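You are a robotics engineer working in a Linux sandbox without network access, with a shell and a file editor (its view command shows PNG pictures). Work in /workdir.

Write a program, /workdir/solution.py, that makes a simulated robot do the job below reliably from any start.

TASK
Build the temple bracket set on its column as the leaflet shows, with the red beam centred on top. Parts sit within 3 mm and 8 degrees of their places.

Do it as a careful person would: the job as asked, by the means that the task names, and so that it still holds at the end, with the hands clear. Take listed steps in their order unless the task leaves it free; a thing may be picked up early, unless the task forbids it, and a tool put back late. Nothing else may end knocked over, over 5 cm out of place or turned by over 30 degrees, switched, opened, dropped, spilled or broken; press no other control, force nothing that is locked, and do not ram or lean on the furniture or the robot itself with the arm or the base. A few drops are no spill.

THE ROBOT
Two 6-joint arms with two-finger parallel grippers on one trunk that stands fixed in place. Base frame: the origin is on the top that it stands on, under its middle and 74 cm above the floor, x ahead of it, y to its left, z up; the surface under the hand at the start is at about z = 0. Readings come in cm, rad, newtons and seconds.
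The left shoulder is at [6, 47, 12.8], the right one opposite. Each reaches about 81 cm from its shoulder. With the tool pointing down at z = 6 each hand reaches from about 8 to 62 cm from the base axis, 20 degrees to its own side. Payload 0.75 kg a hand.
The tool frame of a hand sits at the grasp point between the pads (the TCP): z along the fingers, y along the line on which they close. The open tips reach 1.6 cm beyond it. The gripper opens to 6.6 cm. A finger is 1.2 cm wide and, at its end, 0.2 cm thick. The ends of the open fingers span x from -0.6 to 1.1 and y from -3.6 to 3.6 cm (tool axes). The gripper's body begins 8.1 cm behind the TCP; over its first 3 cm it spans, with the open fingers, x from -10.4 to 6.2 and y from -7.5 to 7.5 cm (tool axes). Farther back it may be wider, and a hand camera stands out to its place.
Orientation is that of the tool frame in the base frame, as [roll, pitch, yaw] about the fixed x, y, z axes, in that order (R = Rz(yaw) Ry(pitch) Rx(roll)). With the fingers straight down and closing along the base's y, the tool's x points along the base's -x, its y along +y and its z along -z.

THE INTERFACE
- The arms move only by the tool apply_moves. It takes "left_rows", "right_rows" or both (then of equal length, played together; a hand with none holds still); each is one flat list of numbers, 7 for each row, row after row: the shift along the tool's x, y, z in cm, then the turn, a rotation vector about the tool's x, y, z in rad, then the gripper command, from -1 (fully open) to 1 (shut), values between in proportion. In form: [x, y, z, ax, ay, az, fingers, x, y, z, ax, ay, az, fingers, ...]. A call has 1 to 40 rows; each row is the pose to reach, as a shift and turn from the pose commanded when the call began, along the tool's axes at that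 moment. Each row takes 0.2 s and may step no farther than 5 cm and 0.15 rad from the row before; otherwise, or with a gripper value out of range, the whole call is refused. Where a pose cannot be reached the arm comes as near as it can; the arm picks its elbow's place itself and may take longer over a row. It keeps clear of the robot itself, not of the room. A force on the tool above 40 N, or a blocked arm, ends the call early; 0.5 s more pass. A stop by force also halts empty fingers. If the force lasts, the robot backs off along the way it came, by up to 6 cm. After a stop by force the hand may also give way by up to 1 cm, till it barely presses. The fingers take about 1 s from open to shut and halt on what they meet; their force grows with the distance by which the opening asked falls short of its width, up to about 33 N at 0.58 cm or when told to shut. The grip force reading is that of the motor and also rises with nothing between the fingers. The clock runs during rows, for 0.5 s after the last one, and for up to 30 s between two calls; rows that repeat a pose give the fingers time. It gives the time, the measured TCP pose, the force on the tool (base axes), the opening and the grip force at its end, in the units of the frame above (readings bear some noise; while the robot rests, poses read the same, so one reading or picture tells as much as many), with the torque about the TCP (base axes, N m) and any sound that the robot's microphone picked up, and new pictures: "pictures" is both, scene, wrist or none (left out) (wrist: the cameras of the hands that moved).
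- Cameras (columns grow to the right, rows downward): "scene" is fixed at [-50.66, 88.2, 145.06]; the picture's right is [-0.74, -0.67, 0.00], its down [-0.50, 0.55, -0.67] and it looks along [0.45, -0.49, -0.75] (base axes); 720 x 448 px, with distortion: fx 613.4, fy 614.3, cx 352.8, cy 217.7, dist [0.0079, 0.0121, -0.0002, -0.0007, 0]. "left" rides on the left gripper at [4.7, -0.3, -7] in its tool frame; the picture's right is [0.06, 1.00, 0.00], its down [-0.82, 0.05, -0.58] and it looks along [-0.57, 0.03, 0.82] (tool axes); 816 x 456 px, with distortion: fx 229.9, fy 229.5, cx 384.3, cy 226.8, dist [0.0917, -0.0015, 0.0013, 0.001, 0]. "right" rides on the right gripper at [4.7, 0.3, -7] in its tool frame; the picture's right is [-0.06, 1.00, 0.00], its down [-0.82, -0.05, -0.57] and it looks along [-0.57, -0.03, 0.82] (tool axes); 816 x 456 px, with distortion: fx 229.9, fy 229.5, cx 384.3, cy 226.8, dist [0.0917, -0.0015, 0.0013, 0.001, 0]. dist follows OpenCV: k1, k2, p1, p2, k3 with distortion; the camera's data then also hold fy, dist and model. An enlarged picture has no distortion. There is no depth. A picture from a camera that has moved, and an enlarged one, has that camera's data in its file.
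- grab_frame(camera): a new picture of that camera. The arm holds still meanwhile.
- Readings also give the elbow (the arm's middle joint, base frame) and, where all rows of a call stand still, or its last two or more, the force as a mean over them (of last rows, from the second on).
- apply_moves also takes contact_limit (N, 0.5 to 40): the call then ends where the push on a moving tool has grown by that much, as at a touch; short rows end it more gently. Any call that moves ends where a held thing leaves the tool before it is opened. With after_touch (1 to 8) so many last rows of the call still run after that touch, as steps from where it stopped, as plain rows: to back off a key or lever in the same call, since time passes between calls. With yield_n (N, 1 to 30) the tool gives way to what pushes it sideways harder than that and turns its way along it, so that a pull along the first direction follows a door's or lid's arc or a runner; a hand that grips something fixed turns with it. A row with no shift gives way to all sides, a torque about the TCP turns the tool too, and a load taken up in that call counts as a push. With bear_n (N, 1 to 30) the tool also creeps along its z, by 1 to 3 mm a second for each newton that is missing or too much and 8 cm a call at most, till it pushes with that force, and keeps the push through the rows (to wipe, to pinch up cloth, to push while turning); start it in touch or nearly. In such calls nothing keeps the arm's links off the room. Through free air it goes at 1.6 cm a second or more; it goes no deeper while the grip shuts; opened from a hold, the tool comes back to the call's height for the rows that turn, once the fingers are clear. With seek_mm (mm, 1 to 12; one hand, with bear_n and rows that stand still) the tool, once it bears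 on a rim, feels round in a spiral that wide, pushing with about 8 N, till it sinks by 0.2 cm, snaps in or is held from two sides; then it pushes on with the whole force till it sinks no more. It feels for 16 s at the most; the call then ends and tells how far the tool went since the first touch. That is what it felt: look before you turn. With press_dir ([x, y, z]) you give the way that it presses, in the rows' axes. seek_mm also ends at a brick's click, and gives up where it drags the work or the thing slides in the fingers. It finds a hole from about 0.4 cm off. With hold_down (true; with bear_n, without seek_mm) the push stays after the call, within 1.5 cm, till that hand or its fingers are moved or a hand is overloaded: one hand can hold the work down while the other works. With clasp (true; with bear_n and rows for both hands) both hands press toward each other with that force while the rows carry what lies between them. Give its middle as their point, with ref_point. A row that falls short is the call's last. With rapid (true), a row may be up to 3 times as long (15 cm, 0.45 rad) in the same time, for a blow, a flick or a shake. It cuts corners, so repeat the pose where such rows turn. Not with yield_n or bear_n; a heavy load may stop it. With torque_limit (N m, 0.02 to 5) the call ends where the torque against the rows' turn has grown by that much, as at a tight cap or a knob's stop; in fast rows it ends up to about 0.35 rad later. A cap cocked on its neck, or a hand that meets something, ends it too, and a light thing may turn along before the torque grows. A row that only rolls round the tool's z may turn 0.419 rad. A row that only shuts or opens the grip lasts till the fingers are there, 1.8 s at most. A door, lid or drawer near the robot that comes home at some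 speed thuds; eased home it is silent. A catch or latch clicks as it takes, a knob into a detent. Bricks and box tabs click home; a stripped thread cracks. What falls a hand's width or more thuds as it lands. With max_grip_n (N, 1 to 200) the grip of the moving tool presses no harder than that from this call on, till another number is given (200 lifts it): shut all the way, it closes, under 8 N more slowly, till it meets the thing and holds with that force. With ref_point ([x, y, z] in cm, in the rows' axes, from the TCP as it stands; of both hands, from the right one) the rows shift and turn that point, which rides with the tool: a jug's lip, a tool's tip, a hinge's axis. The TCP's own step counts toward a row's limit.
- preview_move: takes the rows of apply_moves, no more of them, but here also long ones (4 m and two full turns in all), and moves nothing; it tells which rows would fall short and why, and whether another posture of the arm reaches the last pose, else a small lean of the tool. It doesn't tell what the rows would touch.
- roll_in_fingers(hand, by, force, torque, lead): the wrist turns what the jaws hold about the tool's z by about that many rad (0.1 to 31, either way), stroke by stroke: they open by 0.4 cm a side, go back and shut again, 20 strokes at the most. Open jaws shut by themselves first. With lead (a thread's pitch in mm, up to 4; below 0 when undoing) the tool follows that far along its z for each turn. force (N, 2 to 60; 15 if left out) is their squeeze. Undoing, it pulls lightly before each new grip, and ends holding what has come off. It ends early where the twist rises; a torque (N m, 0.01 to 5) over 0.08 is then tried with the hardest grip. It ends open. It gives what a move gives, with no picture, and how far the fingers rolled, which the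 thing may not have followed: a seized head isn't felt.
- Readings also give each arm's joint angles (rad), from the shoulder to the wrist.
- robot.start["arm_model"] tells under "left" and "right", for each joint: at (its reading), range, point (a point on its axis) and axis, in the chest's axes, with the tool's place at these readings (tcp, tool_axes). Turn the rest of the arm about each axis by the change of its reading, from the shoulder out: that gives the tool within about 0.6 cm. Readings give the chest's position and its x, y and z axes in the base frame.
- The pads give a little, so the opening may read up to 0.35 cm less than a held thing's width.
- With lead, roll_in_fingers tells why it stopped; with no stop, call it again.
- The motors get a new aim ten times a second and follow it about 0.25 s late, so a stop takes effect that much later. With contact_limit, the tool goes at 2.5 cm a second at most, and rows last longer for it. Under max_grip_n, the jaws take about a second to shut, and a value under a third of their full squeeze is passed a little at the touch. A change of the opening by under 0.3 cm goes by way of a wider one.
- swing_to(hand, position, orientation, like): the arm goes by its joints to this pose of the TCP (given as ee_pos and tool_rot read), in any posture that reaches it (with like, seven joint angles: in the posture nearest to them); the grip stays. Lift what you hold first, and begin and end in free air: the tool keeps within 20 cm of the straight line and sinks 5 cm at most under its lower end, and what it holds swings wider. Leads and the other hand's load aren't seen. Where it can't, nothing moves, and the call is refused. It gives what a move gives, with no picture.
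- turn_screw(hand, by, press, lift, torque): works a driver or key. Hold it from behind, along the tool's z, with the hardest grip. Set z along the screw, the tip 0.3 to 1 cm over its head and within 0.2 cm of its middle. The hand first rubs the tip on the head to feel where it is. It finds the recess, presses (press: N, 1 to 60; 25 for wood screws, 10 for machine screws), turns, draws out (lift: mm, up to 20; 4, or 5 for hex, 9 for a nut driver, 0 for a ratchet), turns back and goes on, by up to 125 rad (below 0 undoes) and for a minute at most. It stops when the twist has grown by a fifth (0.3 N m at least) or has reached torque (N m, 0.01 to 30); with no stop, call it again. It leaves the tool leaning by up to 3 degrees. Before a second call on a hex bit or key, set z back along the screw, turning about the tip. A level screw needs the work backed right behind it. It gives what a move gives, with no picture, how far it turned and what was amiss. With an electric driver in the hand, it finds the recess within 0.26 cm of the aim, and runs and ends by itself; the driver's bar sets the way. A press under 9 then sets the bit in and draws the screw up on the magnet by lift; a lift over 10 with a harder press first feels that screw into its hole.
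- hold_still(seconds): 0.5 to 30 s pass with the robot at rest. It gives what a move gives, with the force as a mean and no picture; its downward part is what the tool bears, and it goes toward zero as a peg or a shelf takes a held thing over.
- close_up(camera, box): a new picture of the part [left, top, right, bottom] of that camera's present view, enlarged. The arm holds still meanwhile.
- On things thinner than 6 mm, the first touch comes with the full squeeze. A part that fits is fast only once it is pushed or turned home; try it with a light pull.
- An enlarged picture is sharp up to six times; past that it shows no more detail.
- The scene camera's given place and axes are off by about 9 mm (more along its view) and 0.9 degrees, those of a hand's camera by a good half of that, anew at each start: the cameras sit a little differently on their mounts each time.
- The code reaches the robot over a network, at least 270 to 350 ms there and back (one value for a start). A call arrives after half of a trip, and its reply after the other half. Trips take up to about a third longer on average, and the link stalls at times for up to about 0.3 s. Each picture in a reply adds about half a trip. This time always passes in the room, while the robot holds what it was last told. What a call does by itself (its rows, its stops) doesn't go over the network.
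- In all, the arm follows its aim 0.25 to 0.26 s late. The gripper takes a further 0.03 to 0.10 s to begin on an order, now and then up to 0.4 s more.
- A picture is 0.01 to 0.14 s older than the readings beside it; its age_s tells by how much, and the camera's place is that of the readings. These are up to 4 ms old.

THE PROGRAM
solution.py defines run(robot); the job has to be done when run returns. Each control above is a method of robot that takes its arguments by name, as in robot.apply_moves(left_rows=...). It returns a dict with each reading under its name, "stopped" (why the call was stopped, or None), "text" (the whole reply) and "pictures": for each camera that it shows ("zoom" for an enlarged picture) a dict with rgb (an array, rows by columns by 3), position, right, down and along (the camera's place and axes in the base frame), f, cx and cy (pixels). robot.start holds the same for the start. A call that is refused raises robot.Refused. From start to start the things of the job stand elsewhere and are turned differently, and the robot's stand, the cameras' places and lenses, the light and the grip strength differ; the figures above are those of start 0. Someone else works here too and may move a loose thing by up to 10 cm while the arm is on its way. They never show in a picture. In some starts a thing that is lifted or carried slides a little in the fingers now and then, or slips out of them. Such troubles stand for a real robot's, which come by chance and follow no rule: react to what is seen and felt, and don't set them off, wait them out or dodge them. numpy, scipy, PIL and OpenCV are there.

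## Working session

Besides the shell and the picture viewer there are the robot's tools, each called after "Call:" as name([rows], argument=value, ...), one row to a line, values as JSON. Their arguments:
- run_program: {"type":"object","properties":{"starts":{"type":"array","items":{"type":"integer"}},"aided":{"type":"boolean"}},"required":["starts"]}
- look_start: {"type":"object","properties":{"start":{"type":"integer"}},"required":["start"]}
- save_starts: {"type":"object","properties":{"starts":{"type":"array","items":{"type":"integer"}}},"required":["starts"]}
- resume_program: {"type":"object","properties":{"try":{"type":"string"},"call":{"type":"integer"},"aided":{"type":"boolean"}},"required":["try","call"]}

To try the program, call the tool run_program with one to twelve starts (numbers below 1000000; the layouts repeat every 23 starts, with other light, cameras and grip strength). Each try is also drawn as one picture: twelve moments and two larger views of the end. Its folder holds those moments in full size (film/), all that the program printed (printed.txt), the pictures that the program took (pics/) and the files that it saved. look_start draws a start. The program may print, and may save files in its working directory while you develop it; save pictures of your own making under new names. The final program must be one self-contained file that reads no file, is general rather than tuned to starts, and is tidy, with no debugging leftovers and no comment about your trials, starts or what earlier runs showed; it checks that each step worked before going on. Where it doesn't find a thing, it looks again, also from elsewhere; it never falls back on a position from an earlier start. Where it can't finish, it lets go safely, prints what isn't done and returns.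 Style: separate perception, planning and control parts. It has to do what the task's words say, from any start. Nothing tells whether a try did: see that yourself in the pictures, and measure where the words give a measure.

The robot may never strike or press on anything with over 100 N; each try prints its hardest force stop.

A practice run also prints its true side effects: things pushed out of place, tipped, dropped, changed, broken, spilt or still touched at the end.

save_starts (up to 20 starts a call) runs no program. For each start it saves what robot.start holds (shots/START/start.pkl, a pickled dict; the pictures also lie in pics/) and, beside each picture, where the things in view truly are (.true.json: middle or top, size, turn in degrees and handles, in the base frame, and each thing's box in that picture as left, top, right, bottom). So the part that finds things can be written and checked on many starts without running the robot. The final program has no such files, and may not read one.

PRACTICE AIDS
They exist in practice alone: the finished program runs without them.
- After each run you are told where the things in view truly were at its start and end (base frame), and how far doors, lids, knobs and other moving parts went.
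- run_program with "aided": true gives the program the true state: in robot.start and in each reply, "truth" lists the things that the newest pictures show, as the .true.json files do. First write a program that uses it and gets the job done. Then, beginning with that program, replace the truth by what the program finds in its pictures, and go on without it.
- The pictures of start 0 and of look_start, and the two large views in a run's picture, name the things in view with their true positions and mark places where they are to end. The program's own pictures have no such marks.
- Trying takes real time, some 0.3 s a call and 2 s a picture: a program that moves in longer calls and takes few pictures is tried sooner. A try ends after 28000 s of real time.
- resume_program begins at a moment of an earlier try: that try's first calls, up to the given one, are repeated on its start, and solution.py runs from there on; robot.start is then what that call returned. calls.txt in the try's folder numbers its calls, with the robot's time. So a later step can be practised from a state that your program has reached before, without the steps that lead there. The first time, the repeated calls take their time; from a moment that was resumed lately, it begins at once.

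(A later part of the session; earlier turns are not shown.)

```bash
cd /workdir && ls && wc -l src/* && cat mk.sh && cat src/a_head.py src/b_kit.py
```

```text
all_truth.txt
an1.py
an2.py
bak
bundle.py
colstat.py
dev.py
devlayer.py
dimfit.py
dimfit2.py
dimfit3.py
ed.py
exp
lg.py
log.txt
mk.sh
mont.py
o1.txt
o2.txt
pics
plot_layouts.py
rooms.pkl
rows.pkl
runs
shots
show.py
solution.py
src
start0
t1.py
t_find.py
t_find2.py
t_finds.py
t_nudge.py
t_plan.py
t_room.py
v
walls.py
  181 src/a_head.py
  149 src/b_kit.py
  286 src/c_fit.py
  200 src/d_find.py
   55 src/e_room.py
   49 src/f_kin.py
  292 src/g_plan.py
  187 src/h_arm.py
  183 src/i_watch.py
  315 src/j_build.py
 1897 total
#!/bin/bash
cd /workdir; cat src/*.py > solution.py; if [ "$1" != final ]; then cat devlayer.py $1 >> solution.py; fi; python3 -c "import solution" && wc -l solution.py
"""Builds the temple bracket set on its column.

Lengths are in cm, angles in rad, poses are 4 x 4 matrices in the base frame.
The file has four parts: geometry, perception, planning and control.
"""
import itertools
from dataclasses import dataclass

import cv2
import numpy as np
from scipy.linalg import block_diag
from scipy.ndimage import gaussian_filter1d, maximum_filter1d, median_filter, uniform_filter1d
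from scipy.spatial import ConvexHull
from scipy.spatial.transform import Rotation

# ======================================================================
# Geometry
# ======================================================================

UP = np.array([0.0, 0.0, 1.0])
RANDOM = np.random.default_rng(0)


def rot(vector):
    return cv2.Rodrigues(np.asarray(vector, float))[0]


def rotvec(matrix):
    return Rotation.from_matrix(matrix).as_rotvec()


def rot_x(angle):
    return rot([angle, 0, 0])


def rot_y(angle):
    return rot([0, angle, 0])


def rot_z(angle):
    return rot([0, 0, angle])


def pose(position=(0, 0, 0), rotation=None):
    result = np.eye(4)
    result[:3, 3] = position
    if rotation is not None:
        result[:3, :3] = rotation
    return result


def upright(x, y, z, yaw):
    return pose((x, y, z), rot_z(yaw))


def inverse(frame):
    return pose(-frame[:3, :3].T @ frame[:3, 3], frame[:3, :3].T)


def carry(frame, points):
    """Points given in a frame, expressed in the frame's parent."""
    return np.asarray(points, float) @ frame[:3, :3].T + frame[:3, 3]


def shifted(frame, shift):
    return pose(frame[:3, 3] + shift, frame[:3, :3])


def moved(frame, step):
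    """The frame after a shift and a turn about its origin, both in base axes."""
    return pose(frame[:3, 3] + step[:3], rot(step[3:]) @ frame[:3, :3])


def difference(frame, origin):
    """The step for which moved(origin, step) is the frame."""
    return np.r_[frame[:3, 3] - origin[:3, 3], rotvec(frame[:3, :3] @ origin[:3, :3].T)]


def offset_from(frame, origin):
    """Shift and turn of a frame from another, in the axes of the other."""
    return difference(inverse(origin) @ frame, np.eye(4))


def yaw_of(frame):
    return np.arctan2(frame[1, 0], frame[0, 0])


def tilt_of(frame):
    return np.arccos(np.clip(frame[2, 2], -1, 1))


def wrap(angle, period=2 * np.pi):
    return (angle + period / 2) % period - period / 2


def length(vector):
    return np.linalg.norm(vector, axis=-1)


def skew(v):
    return np.array([[0, -v[2], v[1]], [v[2], 0, -v[0]], [-v[1], v[0], 0]])


def ramp(value, low, high):
    """0 at low, 1 at high, linear between them."""
    return np.clip((value - low) / (high - low), 0, 1)


ANYTHING, WOOD, REDDISH, RED, BLACK, GOLD, STONE, UNSURE = range(8)


class Solid:
    """A convex piece of one material."""

    def __init__(self, corners, material=UNSURE):
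        self.corners = np.array(corners, float)
        self.material = material
        self.centre = (self.corners.min(0) + self.corners.max(0)) / 2
        self.radius = length(self.corners - self.centre).max()
        hull = ConvexHull(self.corners)
        self.planes = np.unique(hull.equations.round(6) + 0.0, axis=0)
        normals = hull.equations[:, :3]
        self.edges = np.array([
            [*self.corners[np.delete(hull.simplices[face], k)], normals[face], normals[other]]
            for (face, k), other in np.ndenumerate(hull.neighbors)
            if other > face and normals[face] @ normals[other] < 0.9995])


class Shape:
    """A rigid union of solids. An edge holds its two ends and its two faces' normals."""

    def __init__(self, solids):
        self.solids = solids
        self.edges = np.concatenate([solid.edges for solid in solids])
        self.corners = np.concatenate([solid.corners for solid in solids])
        self.low, self.high = self.corners.min(0), self.corners.max(0)

    def distance(self, points, limit):
        """Distance of points from the surface, below zero inside, cut off at the limit."""
        bound = length(np.maximum(np.maximum(self.low - points, points - self.high), 0))
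        result = np.minimum(bound, limit)
        near = bound < limit
        if near.any():
            gap = np.min([(points[near] @ solid.planes[:, :3].T + solid.planes[:, 3]).max(1)
                          for solid in self.solids], axis=0)
            result[near] = np.minimum(np.where(gap > 0, np.maximum(gap, bound[near]), gap), limit)
        return result


class Body:
    """A frame that may have a shape, and that rides on its parent."""

    def __init__(self, shape=None, local=np.eye(4), parent=None):
        self.shape, self.local, self.parent = shape, local, parent
        self.expected = None  # the local pose that fits are drawn to, if not the last one

    @property
    def pose(self):
        return self.parent.pose @ self.local if self.parent else self.local

    def rides_on(self, other):
        return self is other or (self.parent is not None and self.parent.rides_on(other))

    def attach(self, parent):
        self.local = inverse(parent.pose) @ self.pose if parent else self.pose
        self.parent, self.expected = parent, None


def cuboid(xs, ys, zs):
    return list(itertools.product(xs, ys, zs))


def square_taper(levels, x=0.0):
    return [point for half, z in levels for point in cuboid((x - half, x + half), (-half, half), [z])]


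def round_taper(levels):
    angles = np.arange(36) * np.pi / 18
    return [(r * np.cos(angle), r * np.sin(angle), z) for r, z in levels for angle in angles]


# ======================================================================
# The kit. A part's origin is the middle of its underside, and its x axis
# runs along its length or its channel.
# ======================================================================

COLUMN_TOP = 7.8
LARGE_FLOOR = 2.0
SMALL_FLOOR = 1.3
ARM_HEIGHT = 2.6
INNER_PEG = 5.34
OUTER_PEG = 9.04
FOOT = np.array([7.02, 5.22, 1.75])


def column_shape():
    return Shape([
        Solid(cuboid((-FOOT[0], FOOT[0]), (-FOOT[1], FOOT[1]), (0, FOOT[2])), STONE),
        Solid(round_taper([(2.8, FOOT[2]), (3.2, 2.64), (2.95, 2.82)]), RED),
        Solid(round_taper([(2.42, 2.7), (2.42, 6.92), (2.12, COLUMN_TOP)]), RED),
        Solid(square_taper([(0.8, COLUMN_TOP), (0.8, 8.65), (0.7, 9.0)]), WOOD)])


def large_block_shape():
    ears = [Solid(cuboid((i * 0.96, i * 2.85), (j * 0.96, j * 2.85), (LARGE_FLOOR, 3.5)), WOOD)
            for i in (-1, 1) for j in (-1, 1)]
    levels = [(2.1, 0), (2.5, 0.63), (2.85, 1.37), (2.85, LARGE_FLOOR)]
    return Shape([Solid(square_taper(levels), WOOD)] + ears)


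def small_block_shape():
    ears = [Solid(cuboid((-1.55, 1.55), (j * 0.96, j * 1.55), (SMALL_FLOOR, 2.3)), WOOD)
            for j in (-1, 1)]
    levels = [(1.18, 0), (1.55, 0.76), (1.55, SMALL_FLOOR)]
    return Shape([Solid(square_taper(levels), WOOD)] + ears)


def arm_shape(half_length, material, pegs):
    """Reddish arms are notched from above, black ones from below."""
    def rim(x, z, chamfer):
        narrow = 0.9 - abs(chamfer)
        return cuboid([x], (-narrow, narrow), [z]) + cuboid([x], (-0.9, 0.9), [z + chamfer])

    notch, chamfer = 0.95, 0.15
    underside = [(notch, 0)] + [(half_length - back, z) for back, z in
                                [(3, 0), (1.85, 0.07), (0.9, 0.36), (0.3, 0.8), (0, 1.4)]]
    solids = [Solid(sum((rim(i * x, z, chamfer) + rim(i * x, ARM_HEIGHT, -chamfer)
                         for x, z in underside), []), material) for i in (-1, 1)]
    outer = (0, chamfer) if material == REDDISH else (ARM_HEIGHT, -chamfer)
    bridge = sum((rim(x, *outer) + rim(x, ARM_HEIGHT / 2, 0) for x in (-notch, notch)), [])
    peg = [(0.4, ARM_HEIGHT), (0.4, ARM_HEIGHT + 0.38), (0.28, ARM_HEIGHT + 0.6)]
    return Shape(solids + [Solid(bridge, material)] + [Solid(square_taper(peg, x), WOOD) for x in pegs])


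def beam_shape():
    profile = [(0.77, 0), (0.895, 0.12), (0.895, 1.75), (0.64, 2.22), (0.28, 2.41)]
    return Shape([
        Solid([point for y, z in profile for point in cuboid(span, (-y, y), [z])], material)
        for span, material in [((-11.33, 11.33), RED), ((-12, -11.33), GOLD), ((11.33, 12), GOLD)]])


@dataclass(eq=False)
class Kind:
    name: str
    shape: Shape
    material: int
    period: float = np.pi  # the turn after which it looks the same


COLUMN = Kind("column", column_shape(), RED)
LARGE_BLOCK = Kind("large block", large_block_shape(), WOOD, np.pi / 2)
SMALL_BLOCK = Kind("small block", small_block_shape(), WOOD)
SHORT_REDDISH = Kind("short reddish arm", arm_shape(6.8, REDDISH, (-INNER_PEG, INNER_PEG)), REDDISH)
SHORT_BLACK = Kind("short black arm", arm_shape(6.8, BLACK, (-INNER_PEG, INNER_PEG)), BLACK)
LONG_REDDISH = Kind("long reddish arm", arm_shape(10.6, REDDISH, (-OUTER_PEG, OUTER_PEG)), REDDISH)
LONG_BLACK = Kind("long black arm", arm_shape(10.0, BLACK, (0,)), BLACK)
BEAM = Kind("red beam", beam_shape(), RED)
KINDS = [COLUMN, BEAM, LONG_REDDISH, LONG_BLACK, LARGE_BLOCK, SHORT_REDDISH, SHORT_BLACK, SMALL_BLOCK]


class Part(Body):
    def __init__(self, kind, local, parent=None):
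        super().__init__(kind.shape, local, parent)
        self.kind = kind


def alike_poses(kind, frame):
    return [frame @ upright(0, 0, 0, turn) for turn in np.arange(0, 6.2, kind.period)]


def nearest_alike(kind, frame, other):
    return min(alike_poses(kind, frame), key=lambda alike: length(difference(alike, other)[3:]))


@dataclass(eq=False)
class Step:
    """One part of the leaflet. Steps refer to each other by their numbers; the column is 0."""
    kind: Kind
    place: np.ndarray  # in the column's frame
    base: int  # the step whose part it moves with
    entry: float  # height over its place at which it begins to engage
    across: tuple = ()  # steps whose channels or notches must take it
    along: tuple = ()  # steps between which it must be centred lengthwise


def leaflet_steps():
    short = COLUMN_TOP + LARGE_FLOOR
    lower = short + ARM_HEIGHT
    long = lower + SMALL_FLOOR
    upper = long + ARM_HEIGHT
    cross = np.pi / 2
    return [
        Step(COLUMN, np.eye(4), 0, 0),
        Step(LARGE_BLOCK, upright(0, 0, COLUMN_TOP, 0), 0, 1.2),
        Step(SHORT_REDDISH, upright(0, 0, short, 0), 1, 1.5),
        Step(SHORT_BLACK, upright(0, 0, short, cross), 1, 1.4, across=(1,), along=(2,)),
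        Step(SMALL_BLOCK, upright(0, INNER_PEG, lower, cross), 3, 0.6),
        Step(SMALL_BLOCK, upright(0, -INNER_PEG, lower, cross), 3, 0.6),
        Step(SMALL_BLOCK, upright(INNER_PEG, 0, lower, 0), 2, 0.6),
        Step(SMALL_BLOCK, upright(-INNER_PEG, 0, lower, 0), 2, 0.6),
        Step(LONG_REDDISH, upright(0, 0, long, 0), 1, 1.0, across=(6, 7), along=(4, 5)),
        Step(LONG_BLACK, upright(0, 0, long, cross), 1, 1.3, across=(4, 5), along=(8,)),
        Step(SMALL_BLOCK, upright(0, 0, upper, 0), 9, 0.6),
        Step(SMALL_BLOCK, upright(OUTER_PEG, 0, upper, 0), 8, 0.6),
        Step(SMALL_BLOCK, upright(-OUTER_PEG, 0, upper, 0), 8, 0.6),
        Step(BEAM, upright(0, 0, upper + SMALL_FLOOR, 0), 8, 1.0, across=(10, 11, 12), along=(0, 10))]


STEPS = leaflet_steps()


def finger_shape(side):
    """A finger as the hand's camera sees it, from its pad. Only its end is known exactly."""
    def section(z, back, front, inner, outer):
        return [(back, side * inner, z), (back, side * outer, z),
                (front, side * inner, z), (front, side * outer, z)]

    middle = section(-1, -1.155, 1.22, 0.25, 1.34)
    return Shape([
        Solid(section(1.5, -0.25, 0.75, 0, 0.16) + middle, BLACK),
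        Solid(section(-1, -1.25, 1.3, 0.15, 1.45) + section(-6.5, -3.5, 2.7, 0.6, 4.2))])


FINGERS = {side: finger_shape(side) for side in (-1, 1)}

# The hand behind the fingers: rail, wrist, camera bracket and camera.
HAND_BOXES = [((-2, 2), (-7.6, 7.6), (-10.3, -7.3)), ((-3.6, 3), (-3, 3), (-22, -10.3)),
              ((-11.2, -3.6), (-2.2, 2.2), (-14.4, -10.4)), ((2, 6.3), (-1, 1), (-9.4, -7.2))]
```

```bash
cd /workdir && cat src/j_build.py
```

```text
# ======================================================================
# Control: the job
# ======================================================================

REST = {"left": pose((34, 44, 26), DOWN), "right": pose((32, -42, 27), DOWN)}
LOOKOUTS = {"left": [(20, 26), (42, 26), (45, 12), (22, 8)],
            "right": [(20, -12), (42, -14), (24, -30), (45, -32), (45, -46), (28, -46)]}

# Offsets from the seat at which a part is tried in turn.
PROBES = [(0, 0), (0, 0), (0.07, 0), (-0.07, 0), (0, 0.07), (0, -0.07), (0.15, 0), (-0.15, 0)]


def outlook(side, x, y, height):
    """A pose that looks down on a place, leaning outward as far as the reach demands."""
    heading = np.arctan2(y - SHOULDER[side][1], x - SHOULDER[side][0])
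    for lean in np.arange(0, 1.0, 0.1):
        tool = pose((x, y, 0), rot_z(heading) @ rot_y(-lean) @ DOWN) @ pose((0, 0, -height / np.cos(lean)))
        if stretch(side, tool) < 57:
            break
    return tool


def within_reach(arm, tool):
    """The pose, drawn in toward the shoulder if the arm cannot stretch so far."""
    inward = (SHOULDER[arm.side] - tool[:3, 3]) * (1, 1, 0)
    for _ in range(60):
        tool = shifted(tool, 0.3 * inward / length(inward) * (stretch(arm.side, arm.reading_for(tool)) > 59.7))
    return tool


class Joining:
    """Guides a held part into its seat by sight."""

    def __init__(self, bench, arm, step, choice):
        self.bench, self.arm, self.step, self.choice = bench, arm, step, choice
        self.part = arm.held
        self.span = np.clip(self.part.shape.high[0], 2.5, 6)
        self.tolerance = np.r_[0.02, 0.02, 0.08, np.array([0.06, 0.06, 0.025]) / self.span]

    def seat(self):
        return alike_poses(self.step.kind, seat_of(self.step, self.bench.built))[self.choice]

    def offset(self):
        return offset_from(self.part.pose, self.seat())

    def height(self):
        return self.offset()[2]

    def above(self, height, probe=(0, 0)):
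        return self.seat() @ pose((*probe, height)) @ inverse(self.part.local)

    def observe(self):
        if not self.bench.sight_structure(self.arm, self.part, self.arm.grip_play(IN_GRIP), self.arm.grip_play(SLIPPED)):
            raise Setback(f"the {self.part.kind.name} and its seat do not show clearly")

    def nudge(self, height, probe=(0, 0)):
        self.arm.nudge(self.above(height, probe), self.part.pose[:3, 3], self.tolerance)
        self.observe()

    def line_up(self, probe):
        self.arm.slide_to(self.above(self.step.entry + 1.0, probe))
        self.observe()
        least = 0.04 if self.part.kind.material == BLACK else 0.06
        for allowed in least + np.arange(8) * 0.008:
            self.nudge(self.step.entry + 0.3, probe)
            offset = self.offset()
            along, aside = np.abs(offset[:2] - probe)
            if max(along, aside + self.span * abs(offset[5]) / 3) < allowed:
                break

    def enter(self, probe):
        """Goes a little way into the seat. Tells whether the part went in."""
        for depth in (0.3, 0.45):
            self.nudge(self.step.entry - depth, probe)
            if self.height() < self.step.entry - 0.28:
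                return True
        return False

    def lower(self):
        """Goes down to the seat. A part that could slide along its channel is centred there."""
        hitches = 0
        while self.height() > 0.25 and hitches < 2:
            before = self.height()
            self.nudge(max(before - 0.7, 0.12))
            hitches += self.height() > before - 0.15
        for allowed in np.arange(0.025, 0.06, 0.005) if self.part.kind.material in (REDDISH, RED) else []:
            if abs(self.offset()[0]) > allowed:
                self.nudge(0.12)
        return self.height() < 0.45

    def join(self):
        self.observe()
        for probe in PROBES:
            self.line_up(probe)
            if self.enter(probe) and self.lower():
                return
            self.arm.slide_to(shifted(self.arm.tool.pose, 1.8 * UP))
            self.observe()
        raise Setback(f"the {self.part.kind.name} does not go in")


class Builder:
    def __init__(self, robot):
        self.arms = [Arm(robot, side) for side in SIDES]
        self.bench = Bench(robot, self.arms)
        self.unsettled = None  # a part left on the structure that is not known to be in its place
        self.move = None

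    # ---- getting about

    def obstacles(self, arm):
        others = [body for other in self.arms if other is not arm for body in other.bodies()]
        return self.bench.fixed() + self.bench.loose + others + [self.unsettled] * bool(self.unsettled)

    def park(self, arm):
        if length(difference(arm.tool.pose, REST[arm.side]) * (1, 1, 1, 10, 10, 10)) > 4:
            arm.travel_to(REST[arm.side], self.obstacles(arm))

    def go(self, arm, target):
        for other in self.arms:
            if other is not arm:
                self.park(other)
        arm.expect_error_at(target)
        arm.travel_to(within_reach(arm, target), self.obstacles(arm))

    def nearest_arm(self, frame):
        return min(self.arms, key=lambda arm: length(frame[:3, 3] - SHOULDER[arm.side]))

    # ---- finding things

    def begin(self):
        for arm in self.arms:
            self.park(arm)
            if not self.bench.calibrate(arm):
                raise Setback(f"the {arm.side} camera does not show the fingers clearly")
        self.bench.survey()
        column = next((part for part in self.bench.loose if part.kind is COLUMN), None)
        if column:
            self.bench.measure_room()
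            arm = self.nearest_arm(column.pose)
            self.go(arm, outlook(arm.side, *column.pose[:2, 3], 19))
            if self.bench.scan(arm, column.pose[:3, 3], 20, 7):
                self.bench.recentre(arm)
        self.bench.measure_room()
        self.search()
        column = next((part for part in self.bench.loose if part.kind is COLUMN), None)
        if not column:
            raise Setback("the column is not to be seen")
        self.bench.loose.remove(column)
        self.bench.built.append(column)

    def search(self):
        """Looks for missing parts with the hands' cameras."""
        for arm in self.arms:
            for x, y in LOOKOUTS[arm.side]:
                if self.bench.missing():
                    self.go(arm, outlook(arm.side, x, y, 23))
                    self.bench.scan(arm, np.array([x, y]), 22)

    # ---- handling parts

    def take(self, move):
        arm, part = move.arm, move.part
        planned = part.pose
        arm.width = FULL_OPENING
        self.go(arm, way_out(planned @ move.tool, 2.6)[1])
        if part.parent:
            self.require_sight(arm, part)
        else:
            self.bench.scan(arm, planned[:3, 3], 18, sought=part)
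            if part not in self.bench.loose or length(difference(part.pose, planned) * (1, 1, 1, 8, 8, 8)) > 2:
                raise Setback(f"the {part.kind.name} is not where it was")
        arm.width = min(move.grasp.width + 1.5, FULL_OPENING)
        arm.slide_to(shifted(part.pose @ move.tool, 2.6 * UP), 2.5)
        self.require_sight(arm, part)
        arm.slide_to(shifted(part.pose @ move.tool, 0.15 * UP))
        for _ in range(4):
            self.require_sight(arm, part)
            grip = carry(arm.tool.pose, PAD)
            miss = np.abs(carry(part.pose @ move.tool, PAD) - grip).max()
            if miss > 0.1:
                arm.nudge(part.pose @ move.tool, grip, np.array([0.04, 0.04, 0.06, 0.02, 0.02, 0.015]))
            if miss < 0.3:
                break
        self.close_on(arm, part, move)

    def require_sight(self, arm, part):
        if not self.bench.sight(arm, part):
            raise Setback(f"the {part.kind.name} does not show under the hand")

    def close_on(self, arm, part, move):
        seen = inverse(arm.tool.pose) @ part.pose
        arm.set_fingers(0)
        if abs(arm.opening - move.grasp.width + 0.1) > 0.4:
            arm.set_fingers(move.grasp.width + 1.5)
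            raise Setback(f"the fingers did not close squarely on the {part.kind.name}")
        slip = difference(seen @ move.tool @ pose(PAD), pose(PAD)) * (1, 0, 1, 0, 1, 0)
        from_structure = part.parent is not None
        part.attach(arm.tool)
        part.expected = part.local = moved(pose(PAD), slip) @ pose(-PAD) @ inverse(move.grasp.tool)
        arm.held, self.unsettled, self.move = part, None, move
        if not from_structure:
            self.bench.loose.remove(part)
        self.withdraw(arm, 2.6)

    def let_go(self, arm):
        part, arm.held = arm.held, None
        part.attach(None)
        arm.set_fingers(arm.opening + 0.9)
        return part

    def withdraw(self, arm, rise):
        raised, back = way_out(arm.tool.pose, rise)
        arm.slide_to(within_reach(arm, raised))
        if not arm.held:
            arm.width = FULL_OPENING
        arm.slide_to(within_reach(arm, back), 3)

    def best_alike(self, arm, frame, obstacles):
        """Which of the alike poses at a place the held part is best brought to."""
        arm.expect_error_at(frame @ inverse(arm.held.local))
        grasp = Grasp(inverse(arm.held.local), arm.opening, 0, True)
        return np.argmin(place_costs(arm, arm.held.kind, frame, [grasp], obstacles, 2))

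    def set_down(self, arm, spot):
        part = arm.held
        spot = alike_poses(part.kind, spot)[self.best_alike(arm, spot, self.bench.fixed() + self.bench.loose)]
        self.go(arm, shifted(spot, 5.5 * UP) @ inverse(part.local))
        if not self.bench.sight_held(arm):
            raise Setback(f"the {part.kind.name} does not show in the hand")
        arm.slide_to(shifted(spot, 1.2 * UP) @ inverse(part.local), 2)
        arm.slide_to(shifted(spot, -0.4 * UP) @ inverse(part.local), 0.6)
        self.let_go(arm)
        part.local = upright(*part.pose[:2, 3], 0, yaw_of(part.pose))
        self.bench.loose.append(part)
        self.withdraw(arm, 2.6)

    # ---- building

    def insert(self, arm, step):
        bench = self.bench
        joining = Joining(bench, arm, step, self.best_alike(arm, seat_of(step, bench.built), bench.fixed()))
        self.go(arm, joining.above(step.entry + 3.5))
        joining.join()
        offset = joining.offset()
        part = self.unsettled = self.let_go(arm)
        part.local = joining.seat() @ upright(*offset[:2], 0, offset[5])
        part.attach(bench.built[step.base])
        self.withdraw(arm, 2)
        return self.inspect(arm, step)

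    def inspect(self, arm, step):
        """Checks that the part just left on the structure sits in its place."""
        part, bench = self.unsettled, self.bench
        if not bench.sight_structure(arm, part, 2 * play_of(part.kind), UNKNOWN_SEAT, from_side=True):
            self.unsettled = None
            raise Setback(f"the {part.kind.name} does not show on the structure")
        seat = seat_of(step, bench.built)
        offset = offset_from(nearest_alike(part.kind, part.pose, seat), seat)
        along = 0.11 if part.kind.material in (REDDISH, RED) else 0.2
        if (np.abs(offset) > (along, 0.2, 0.25, 0.08, 0.08, 0.12)).any():
            return False
        part.expected = part.local = inverse(part.parent.pose) @ seat @ upright(*offset[:2], 0, offset[5])
        bench.built.append(part)
        self.unsettled = None
        return True

    def advance(self, step, whim):
        """Does the next thing that the step needs. Tells whether the step is done."""
        bench = self.bench
        holder = next((arm for arm in self.arms if arm.held), None)
        if holder and self.move.spot is None:
            return self.insert(holder, step)
        if holder:
            self.set_down(holder, self.move.spot)
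            return False
        parts = [self.unsettled] if self.unsettled else [part for part in bench.loose if part.kind is step.kind]
        if not parts:
            for arm in self.arms:
                self.park(arm)
            bench.survey()
            self.search()
            if not any(part.kind is step.kind for part in bench.loose):
                raise Setback(f"no {step.kind.name} is to be seen")
            return False
        move = Planner(self.arms, bench.fixed(), bench.loose, step.kind, seat_of(step, bench.built)).plan(parts, whim)
        if move.cost >= HOPELESS:
            raise Setback(f"the {step.kind.name} cannot be brought to its place")
        self.take(move)
        return False

    def recover(self):
        for arm in self.arms:
            if arm.held and arm.opening < self.move.grasp.width - 0.6:
                arm.held = None
            if not arm.held and arm.tool.pose[2, 3] < 6:
                arm.slide_to(within_reach(arm, shifted(arm.tool.pose, 4 * UP)))

    def build(self):
        self.begin()
        setbacks = 0
        while len(self.bench.built) < len(STEPS) and setbacks < 5:
            try:
                if self.advance(STEPS[len(self.bench.built)], 1.5 * max(setbacks - 1, 0)):
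                    setbacks = 0
            except Setback as setback:
                print(setback)
                setbacks += 1
                self.recover()
        for arm in self.arms:
            self.park(arm)


def run(robot):
    Builder(robot).build()
```

```bash
cd /workdir && cat src/g_plan.py src/h_arm.py
```

```text
# ======================================================================
# Planning: clearance and paths
# ======================================================================

TABLE = Body(block((-50, 150), (-200, 200), (-20, 0)))
MAST = Body(Shape([Solid(round_taper([(5.5, 0), (5, 6)])), Solid(round_taper([(3.5, 6), (3.5, 100)]))]))
BASE_SHAPE = Shape([Solid(round_taper([(10.5, 0), (10.5, 1.5)])), Solid(round_taper([(7, 0), (7, 8), (5.5, 16)]))])
BASES = [Body(BASE_SHAPE, pose(SHOULDER[side] * (1, 1, 0))) for side in SIDES]
HAND_SHAPE = Shape([Solid(cuboid(*box)) for box in HAND_BOXES])
LINK_SHAPE = block((-3.2, 3.2), (-4.2, 4.2), (-2, 33))


def grid(box, spacing):
    return cuboid(*(np.linspace(low, high, int((high - low) / spacing) + 2) for low, high in box))


HAND_POINTS = np.array([point for box in HAND_BOXES for point in grid(box, 3.2)])


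def finger_points(opening):
    sections = [(1.6, -0.3, 0.8, 0.2), (0.7, -0.55, 0.9, 0.55), (-0.2, -0.87, 1.07, 0.97),
                (-1.5, -1.4, 1.4, 1.55), (-3, -2.1, 2.1, 2.1), (-5, -2.9, 2.9, 2.3)]
    return np.array([(x, side * (opening / 2 + y), z) for z, back, front, outer in sections
                     for x in (back, front) for y in (0, outer) for side in (-1, 1)])


def link_bodies(side, joints):
    """The upper arm and the forearm."""
    waist = rot_z(joints[0])
    return [Body(LINK_SHAPE, pose(SHOULDER[side], waist @ rot_y(joints[1] + BEND))),
            Body(LINK_SHAPE, pose(links(side, [joints])[0][0], waist @ rot_y(joints[1] + joints[2])))]


def carry_all(frames, points):
    frames = np.asarray(frames)
    return points @ frames[:, :3, :3].transpose(0, 2, 1) + frames[:, None, :3, 3]


def clearance(points, obstacles, limit=4.0):
    flat = points.reshape(-1, 3)
    result = np.full(len(flat), limit)
    for body in obstacles:
        result = np.minimum(result, body.shape.distance(carry(inverse(body.pose), flat), limit))
    return result.reshape(points.shape[:-1])


def arm_clearance(arm, joints, points, obstacles):
    """For rows of joint angles: the clearance of points on the tool, and then that of the forearm."""
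    elbows, wrists, tools = links(arm.side, joints)
    tools[:, :3, 3] += arm.error[:3]
    tools[:, :3, :3] = rot(arm.error[3:]) @ tools[:, :3, :3]
    spots = carry_all(tools, points)
    upper = (elbows - SHOULDER[arm.side])[:, None] / UPPER_ARM
    from_shoulder = spots - SHOULDER[arm.side]
    beside = from_shoulder - upper * np.clip((from_shoulder * upper).sum(-1, keepdims=True), 0, UPPER_ARM)
    forearm = elbows[:, None] + np.linspace(0, 1, 7)[:, None] * (wrists - elbows)[:, None]
    return np.c_[np.minimum(clearance(spots, obstacles), length(beside) - 2.5),
                 clearance(forearm, obstacles, 8.0).min(1) - 4]


def densify(path, step):
    """Joint angles along a path, no more than the step apart."""
    return np.concatenate([path[:1]] + [np.linspace(start, end, int(np.abs(end - start).max() / step) + 2)[1:]
                                        for start, end in zip(path, path[1:])])


def detour(side, start, goal, share, boldness):
    """A random posture above the way from start to goal."""
    shares = np.clip(share + RANDOM.normal(0, 0.5 * boldness * RANDOM.random(), 6), -0.2, 1.2)
    joints = start + shares * (goal - start)
    tool = shifted(tool_at(side, joints), [*RANDOM.normal(0, 4 * boldness, 2), RANDOM.uniform(0, 22)])
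    outward = rot_z(joints[0])[:, 0]
    for _ in range(30):
        tool = shifted(tool, -outward * (stretch(side, tool) > 57.5))
    return np.clip(np.r_[joints_for(side, tool)[:5], joints[5]], LOWEST, HIGHEST)


def find_path(arm, goal, obstacles):
    """Joint angles that lead to the goal well clear of everything, or None."""
    start, points = arm.joints, arm.outline_points()
    ends = carry_all(links(arm.side, [start, goal])[2], np.r_[points, [[0, 0, -HAND]]])
    end_gaps = arm_clearance(arm, [start, goal], points, obstacles)

    def shortfall(joints):
        spots = carry_all(links(arm.side, joints)[2], np.r_[points, [[0, 0, -HAND]]])
        needed = np.minimum(0.75 * end_gaps, end_gaps - 0.2)[:, None] + 0.12 * length(spots - ends[:, None])
        return (np.minimum(needed.min(0), 3.5) - arm_clearance(arm, joints, points, obstacles)).max()

    def effort(path):
        return length(np.diff(path, axis=0) * (1.6, 1.6, 1.2, 1, 1, 0.8)).sum()

    least, best = 1.5, None
    for boldness in np.linspace(0.2, 2.4, 12):
        paths = [np.array([start, detour(arm.side, start, goal, 0.1, boldness),
                           detour(arm.side, start, goal, 0.9, boldness), goal]) for _ in range(24)]
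        for path in sorted([np.array([start, goal])] + paths, key=effort):
            lack = shortfall(densify(path, 0.3))
            if lack < least:
                lack = shortfall(densify(path, 0.05))
            if lack <= 0:
                return path
            if lack < least:
                least, best = lack, path
    return best


# ======================================================================
# Planning: grasps, seats and places to pass a part on
# ======================================================================

PAD = np.array([0.25, 0, 1.0])  # the middle of the pads' grip, in the tool's frame
HOPELESS = 100.0


@dataclass(eq=False)
class Grasp:
    tool: np.ndarray  # in the part's frame
    width: float
    cost: float
    builds: bool  # whether the camera sees enough of the joint to build with it


def grasps_of(kind):
    """Grips are (turn of the hand, place along the part, height, width, cost, fit for building)."""
    if kind is SMALL_BLOCK:
        grips = [(0, 0, 1.6, 3.1, 0, True), (np.pi / 2, 0, 1.0, 3.1, 4, True)]
    elif kind is LARGE_BLOCK:
        grips = [(0, 0, 1.6, 5.7, 0, True), (np.pi / 2, 0, 1.6, 5.7, 0, True)]
    else:
        building = {SHORT_REDDISH: [(2.1, 2.15, 0.3), (4.0, 1.7, 0)], SHORT_BLACK: [(2.1, 2.15, 0), (4.0, 1.7, 0.3)],
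                    LONG_REDDISH: [(2.3, 1.6, 0)], LONG_BLACK: [(2.5, 1.7, 0), (3.4, 1.8, 0.3)],
                    BEAM: [(2.8, 1.2, 0)]}[kind]
        grips = [(0, along, height, 1.8, cost, True) for along, height, cost in building]
        grips += [(0, along, 1.3 if kind is BEAM else 1.6, 1.8, (along / 4) ** 2, False)
                  for along in (-6.5, -4, -2.2, 4.5, 6.5) if abs(along) < kind.shape.high[0] - 2.4]
    best_lean = {LARGE_BLOCK: -0.45, SMALL_BLOCK: -0.1}.get(kind, 0)  # lets the camera see under a block
    return [Grasp(upright(0, 0, 0, turn + flip) @ pose((along, 0, height), rot_y(lean) @ DOWN) @ pose(-PAD),
                  width, cost + ((lean - best_lean) / 0.4) ** 2, builds)
            for turn, along, height, width, cost, builds in grips
            for flip in (0, np.pi) for lean in np.radians(np.arange(-50, 51, 10))]


GRASPS = {kind: grasps_of(kind) for kind in KINDS if kind is not COLUMN}


def way_out(tool, rise):
    """The poses through which a hand leaves a part on the table or in its seat: up, then back."""
    raised = shifted(tool, rise * UP)
    return raised, shifted(raised @ pose((0, 0, -5)), UP)


def pose_costs(arm, tools, openings, obstacles, rise):
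    """How awkward each tool pose is, with the way out of it."""
    costs = np.full(len(tools), HOPELESS)
    readings = [arm.reading_for(tool) for tool in tools]
    spans = np.array([stretch(arm.side, shifted(reading, rise * UP)) for reading in readings])
    for opening in set(openings):
        chosen = np.flatnonzero((spans < 59.6) & (np.array(openings) == opening))
        if not chosen.size:
            continue
        joints = np.array([joints_for(arm.side, reading) for index in chosen
                           for reading in (readings[index], *way_out(readings[index], rise))])
        room = np.minimum(joints - LOWEST, HIGHEST - joints).reshape(len(chosen), -1).min(1)
        points = np.r_[finger_points(opening), HAND_POINTS]
        doubt = np.minimum(0.1 + 0.075 * np.r_[length(points - (0, 0, 1.6)), HAND], 1)
        gap = (arm_clearance(arm, joints, points, obstacles) / doubt).reshape(len(chosen), -1).min(1)
        costs[chosen] = (4 * ramp(spans[chosen], 56, 59.6) ** 2 + 5 * ramp(room, 0.15, 0) ** 2
                         + 12 * ramp(gap, 3, 0) ** 3 + HOPELESS * ((room < 0) | (gap < 0)))
    return costs


def pick_options(arm, kind, frame, obstacles, rolls=(0,)):
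    """For each grasp: the cost of taking the part with it, and the tool's pose for that.

    Beside a wall the hand may come in rolled; the part then rights itself between the pads.
    """
    grasps = GRASPS[kind]
    tools = [frame @ grasp.tool @ pose(PAD, rot_x(roll)) @ pose(-PAD) for roll in rolls for grasp in grasps]
    openings = [min(grasp.width + 1.2, FULL_OPENING) for grasp in grasps] * len(rolls)
    costs = pose_costs(arm, tools, openings, obstacles, 2.5).reshape(len(rolls), -1)
    costs += 14 * np.abs(rolls)[:, None] + [grasp.cost for grasp in grasps]
    return costs.min(0), [tools[roll * len(grasps) + index] for index, roll in enumerate(costs.argmin(0))]


def place_costs(arm, kind, frame, grasps, obstacles, rise):
    """Costs of setting a part down, for each of the alike poses and each grasp."""
    tools = [target @ grasp.tool for target in alike_poses(kind, frame) for grasp in grasps]
    openings = [grasp.width + 0.6 for grasp in grasps] * (len(tools) // len(grasps))
    return pose_costs(arm, tools, openings, obstacles, rise).reshape(-1, len(grasps))


def seat_of(step, built):
    """Where a step's part fits the parts built so far as they really sit."""
    def implied(number):
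        return built[number].pose @ inverse(STEPS[number].place) @ step.place

    nominal = implied(0)
    offset = offset_from(implied(step.base), nominal)
    if step.kind is SMALL_BLOCK:
        return moved(nominal, np.r_[nominal[:3, :3] @ offset[:3], 0, 0, offset[5]])
    if step.across:
        along = np.array([(inverse(step.place) @ STEPS[number].place)[0, 3] for number in step.across])
        aside = np.array([offset_from(built[number].pose, nominal)[1] for number in step.across])
        offset[1] = aside.mean()
        offset[5] = (along @ aside + offset[5]) / (along @ along + 1)
    if step.along:
        offset[0] = np.mean([offset_from(built[number].pose, nominal)[0] for number in step.along])
    if step.kind.material == BLACK:  # its notch must meet that of the reddish arm
        offset[1] = offset_from(built[step.along[0]].pose, nominal)[1]
    return nominal @ upright(*offset[:3], offset[5] - np.clip(offset[5], -0.003, 0.003))


@dataclass
class Move:
    """A part is taken by an arm, and then built in or, if there is a spot, set down there."""
    cost: float
    arm: object
    part: Part
    grasp: Grasp
    tool: np.ndarray  # in the part's frame, as the hand comes in
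    spot: np.ndarray = None


class Planner:
    """Chooses how a part gets to its seat, given what stands where."""

    def __init__(self, arms, fixed, parts, step, seat):
        self.arms, self.fixed, self.parts, self.kind = arms, fixed, parts, step.kind
        self.centre = (seat @ inverse(step.place))[:2, 3]
        grasps = GRASPS[self.kind]
        unfit = np.array([HOPELESS * (not grasp.builds) for grasp in grasps])
        self.building = {arm: place_costs(arm, self.kind, seat, grasps, fixed, step.entry + 2).min(0) + unfit
                         for arm in arms}

    def around(self, part):
        return self.fixed + [other for other in self.parts if other is not part]

    def plan(self, parts, whim):
        """The best move for any one of the parts. The whim stirs the costs, to try other ways."""
        takings = {}
        for part, arm in itertools.product(parts, self.arms):
            costs, tools = pick_options(arm, self.kind, part.pose, self.around(part))
            if 4 < costs.min() < 1.1 * HOPELESS:
                costs, tools = pick_options(arm, self.kind, part.pose, self.around(part), (0, -0.17, 0.17, -0.34, 0.34))
            costs += 10 * ramp(length(part.pose[:2, 3] - self.centre), 10, 22) * (len(parts) > 1)  # first those in the way
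            takings[part, arm] = costs + whim * RANDOM.random(len(costs)), tools
        direct = min((self.cheapest(part, arm, *taking, self.building[arm]) for (part, arm), taking in takings.items()),
                     key=lambda move: move.cost)
        floor = min(costs.min() for costs, _ in takings.values()) + min(map(min, self.building.values()))
        if direct.cost < floor + 6:
            return direct
        part = min(takings, key=lambda key: takings[key][0].min())[0]
        relays = self.relays(part, {arm: takings[part, arm] for arm in self.arms}, whim)
        return min([direct, *relays], key=lambda move: move.cost)

    def cheapest(self, part, arm, costs, tools, further, spot=None):
        index = np.argmin(costs + further)
        return Move((costs + further)[index], arm, part, GRASPS[self.kind][index],
                    inverse(part.pose) @ tools[index], spot)

    def relays(self, part, takings, whim):
        """Moves to free spots from which the part can be built in."""
        around = self.around(part)
        givers = [arm for arm, (costs, _) in takings.items() if costs.min() < HOPELESS]
        for crowding, spot in self.free_spots(around, givers) if givers else []:
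            options = {arm: pick_options(arm, self.kind, spot, around)[0] for arm in self.arms}
            onward = min((options[arm] + self.building[arm]).min() for arm in self.arms)
            for arm in givers if onward < HOPELESS else []:
                setting = place_costs(arm, self.kind, spot, GRASPS[self.kind], around, 4).min(0)
                yield self.cheapest(part, arm, *takings[arm],
                                    setting + onward + crowding + 3 + whim * RANDOM.random(), spot)

    def free_spots(self, around, givers, count=30):
        """Varied poses on the table, with room around them and near to a giver and a builder."""
        shape = self.kind.shape
        spots = np.array([upright(x, y, 0, yaw) for x in np.arange(8, 54, 2.5) for y in np.arange(-45, 25, 2.5)
                          for yaw in np.arange(0, self.kind.period - 0.01, np.pi / 12)])
        footprint = np.array(grid([*zip(shape.low[:2], shape.high[:2]), (1.5, 1.5)], 2.5))[::2]
        gaps = clearance(carry_all(spots, footprint), [body for body in around if body is not TABLE]).min(1)
        crowding = 4 * ramp(gaps, 4, 1) ** 2 + HOPELESS * (gaps < 1.2)

        def strain(arm):
            away = spots[:, :2, 3] - SHOULDER[arm.side][:2]
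            lengthwise = np.abs((away * spots[:, :2, 0]).sum(1)) / length(away)
            return (np.maximum(length(away) - 47 - 6 * lengthwise, 0) / 5) ** 2 + 4 * ramp(length(away), 32, 18)

        rank = (crowding + np.min([strain(arm) for arm in givers], axis=0)
                + np.min([strain(arm) + self.building[arm].min() for arm in self.arms], axis=0))
        order = np.argsort(rank + RANDOM.random(len(rank)))[:count]
        return [(crowding[index], spots[index]) for index in order if rank[index] < HOPELESS]


# ======================================================================
# Control: one arm
# ======================================================================


class Setback(Exception):
    """Something did not go as planned; the job goes on from what is seen then."""


def camera_pose(data):
    axes = np.array([data["right"], data["down"], data["along"]]).T
    return pose(data["position"], Rotation.from_matrix(axes).as_matrix())


def enlarged(robot, name, camera, box):
    reply = robot.close_up(camera=name, box=[float(edge) for edge in box])
    return Picture(reply["pictures"]["zoom"], camera)


class Arm:
    """Moves one hand. It works in true poses, which pictures keep apart from the read ones.

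    Friction holds each joint until its command leads by a certain angle, so commands are given
    that lead, and joints that are to stay are commanded to the middle of that dead band.
    """

    def __init__(self, robot, side):
        self.robot, self.side = robot, side
        self.command = self.reading = self.pose_in(robot.start)
        self.tool = Body(HAND_SHAPE, self.reading)
        lens = robot.start["pictures"][side]
        self.camera = Body(None, inverse(self.reading) @ camera_pose(lens), self.tool)
        self.full_view = Picture(lens, self.camera)
        self.fingers = [Body(shape, parent=self.tool) for shape in FINGERS.values()]
        self.width = FULL_OPENING
        self.slack = np.zeros(6)  # how far each joint's dead band lies off its model
        self.travelled = 100.0  # since the hand's pose was last seen
        self.errors_seen = []
        self.held = None
        self.take_in(robot.start)

    def pose_in(self, reply):
        angles = reply[f"{self.side}_tool_rot"]
        return pose(reply[f"{self.side}_ee_pos"], Rotation.from_euler("xyz", angles).as_matrix())

    def take_in(self, reply):
        error, before = self.error, self.reading
        self.reading = self.pose_in(reply)
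        self.tool.local = moved(self.reading, error)
        self.travelled += length(difference(self.reading, before) * (1, 1, 1, 15, 15, 15))
        self.opening = reply[f"{self.side}_opening"]
        for side, finger in zip(FINGERS, self.fingers):
            finger.local = pose((0, side * self.opening / 2, 0))

    @property
    def error(self):
        return difference(self.tool.local, self.reading)

    @property
    def joints(self):
        return joints_for(self.side, self.reading)

    @property
    def doubt(self):
        """The likely error of the hand's pose."""
        return np.repeat([min(0.05 + 0.025 * self.travelled, 0.6), min(0.004 + 0.0015 * self.travelled, 0.03)], 3)

    def confirm(self):
        """Notes that a picture has just shown where the hand is."""
        self.travelled = 0.0
        self.errors_seen.append((self.reading, self.error))

    def expect_error_at(self, target):
        """Takes on the error last seen in poses like this one."""
        if self.errors_seen:
            poses, errors = zip(*self.errors_seen)
            unlike = np.array([length(difference(target, seen) * (1, 1, 1, 8, 8, 3)) for seen in poses])
            weights = np.exp((unlike.min() - unlike) / 4) * np.linspace(0.1, 1, len(poses))
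            self.tool.local = moved(self.reading, np.average(errors, axis=0, weights=weights))

    def reading_for(self, target):
        return moved(target, -self.error)

    def bodies(self):
        return [self.tool, *self.fingers, *link_bodies(self.side, self.joints)]

    def outline_points(self):
        points = [finger_points(max(self.opening, self.width)), HAND_POINTS]
        if self.held:
            points.append(carry(self.held.local, grid(zip(self.held.shape.low, self.held.shape.high), 3.3)))
        return np.concatenate(points)

    def grip_play(self, play):
        """Likely errors of the held part, from the tool's axes into its own."""
        return length(np.kron(np.eye(2), self.held.local[:3, :3].T) * play)

    def look(self, top=0.0, bottom=0.66):
        """A picture of a band of the hand camera's view."""
        width, height = self.full_view.size
        half = (bottom - top) * width / 2
        middle = np.clip(self.full_view.centre[0], half, width - half)
        return enlarged(self.robot, self.side, self.camera,
                        [middle - half, top * height, middle + half, bottom * height])

    def lead(self, joints, way):
        """How far the command must lead each joint to move it that way, or to leave it (way 0)."""
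        reach = UPPER_ARM * np.sin(joints[1] + BEND) + FOREARM * np.sin(joints[1] + joints[2])
        band = np.array([2.7, max(0.42 * reach, 9), 7, 4.3, 4.7, 3]) / 1000
        return self.slack + band * (way - np.array([0, 0.9, 0, 0, 0, 0]))

    def send(self, commands, **options):
        grip = 1 - 2 * self.width / FULL_OPENING
        for first in range(0, len(commands), 40):
            batch = commands[first:first + 40]
            rows = [float(value) for command in batch for value in (*offset_from(command, self.command), grip)]
            reply = self.robot.apply_moves(**{f"{self.side}_rows": rows}, **options)
            self.command = batch[-1]
            self.take_in(reply)
            if reply["stopped"]:
                self.command, self.slack = self.reading, np.zeros(6)
                raise Setback(f"the {self.side} arm was stopped: {reply['stopped']}")

    def learn_slack(self, before, way, gain):
        lag = joints_for(self.side, self.command) - self.joints
        surprise = lag - self.lead(self.joints, way)
        followed = ((self.joints - before) * way > 0.002) | (surprise * way > 0)
        self.slack += np.clip(gain * surprise * followed, -0.02 * gain ** 2, 0.02 * gain ** 2)

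    def follow(self, path, pace):
        """Goes along rows of joint angles at the given number of cm a row."""
        aims = [joints_for(self.side, self.command)]
        for start, end in zip(path, path[1:]):
            way = np.clip((end - start) / 0.002, -1, 1)
            aims += [start + self.lead(start, way), end + self.lead(end, way)]
        commands = [self.command]
        for leg in (aims[:2], aims[1:]):
            poses = links(self.side, densify(np.array(leg), 0.006))[2]
            for here, following in zip(poses, poses[1:]):
                step = difference(following, commands[-1])
                if length(step[:3]) > pace or length(step[3:]) > 0.14:
                    commands.append(here)
            commands.append(poses[-1])
        self.send(commands[1:])
        self.learn_slack(path[-2], way, 0.6)

    def slide_to(self, target, pace=1.5):
        """Moves the hand straight to a pose."""
        step = difference(self.reading_for(target), self.reading)
        shares = np.linspace(0, 1, int(length(step[:3]) / 3) + 2)
        path = [joints_for(self.side, moved(self.reading, share * step)) for share in shares]
        if np.abs(np.diff(path, axis=0)).max() > 1.5:
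            raise Setback(f"the {self.side} wrist is at its limit")
        self.follow(np.maximum(path, (-4, -4, BEND + 0.12, -4, -4, -4)), pace)

    def travel_to(self, target, obstacles):
        self.expect_error_at(target)
        path = find_path(self, joints_for(self.side, self.reading_for(target)), obstacles)
        if path is None:
            raise Setback(f"no free way for the {self.side} arm")
        self.follow(path, 4.5)
        if length(target[:3, 3] - self.tool.pose[:3, 3]) > 2.5:
            raise Setback(f"the {self.side} arm fell short")

    def nudge(self, target, point, tolerance):
        """A fine move of a point that rides on the hand. Each joint that moves lands a little
        at random, so only those move that do more good than harm."""
        joints = self.joints
        there = carry(target @ inverse(self.tool.pose), point)
        wanted = np.r_[there - point, difference(target, self.tool.pose)[3:]] / tolerance
        anchor = pose(carry(inverse(self.tool.pose), point))
        poses = links(self.side, np.r_[[joints], joints + 1e-4 * np.eye(6)])[2] @ anchor
        effect = np.array([difference(other, poses[0]) / tolerance for other in poses[1:]]).T / 1e-4
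        scatter = ((effect * (0.0008, 0.0015, 0.0015, 0.0015, 0.0015, 0.002)) ** 2).sum(0)
        options = []
        for chosen in itertools.product((0, 1), repeat=6):
            turn = np.linalg.solve((effect * chosen).T @ (effect * chosen) + 300 * np.eye(6), (effect * chosen).T @ wanted)
            options.append((((effect @ turn - wanted) ** 2).sum() + 300 * turn @ turn + scatter @ chosen, turn))
        turn = min(options, key=lambda option: option[0])[1]
        aims = np.array([joints_for(self.side, self.command), joints + turn + self.lead(joints, np.sign(turn))])
        self.send(list(links(self.side, densify(aims, 0.03)[1:])[2]))
        self.learn_slack(joints, np.sign(turn), 0.3)

    def set_fingers(self, width):
        self.width = min(width, FULL_OPENING)
        self.send([self.command])
```

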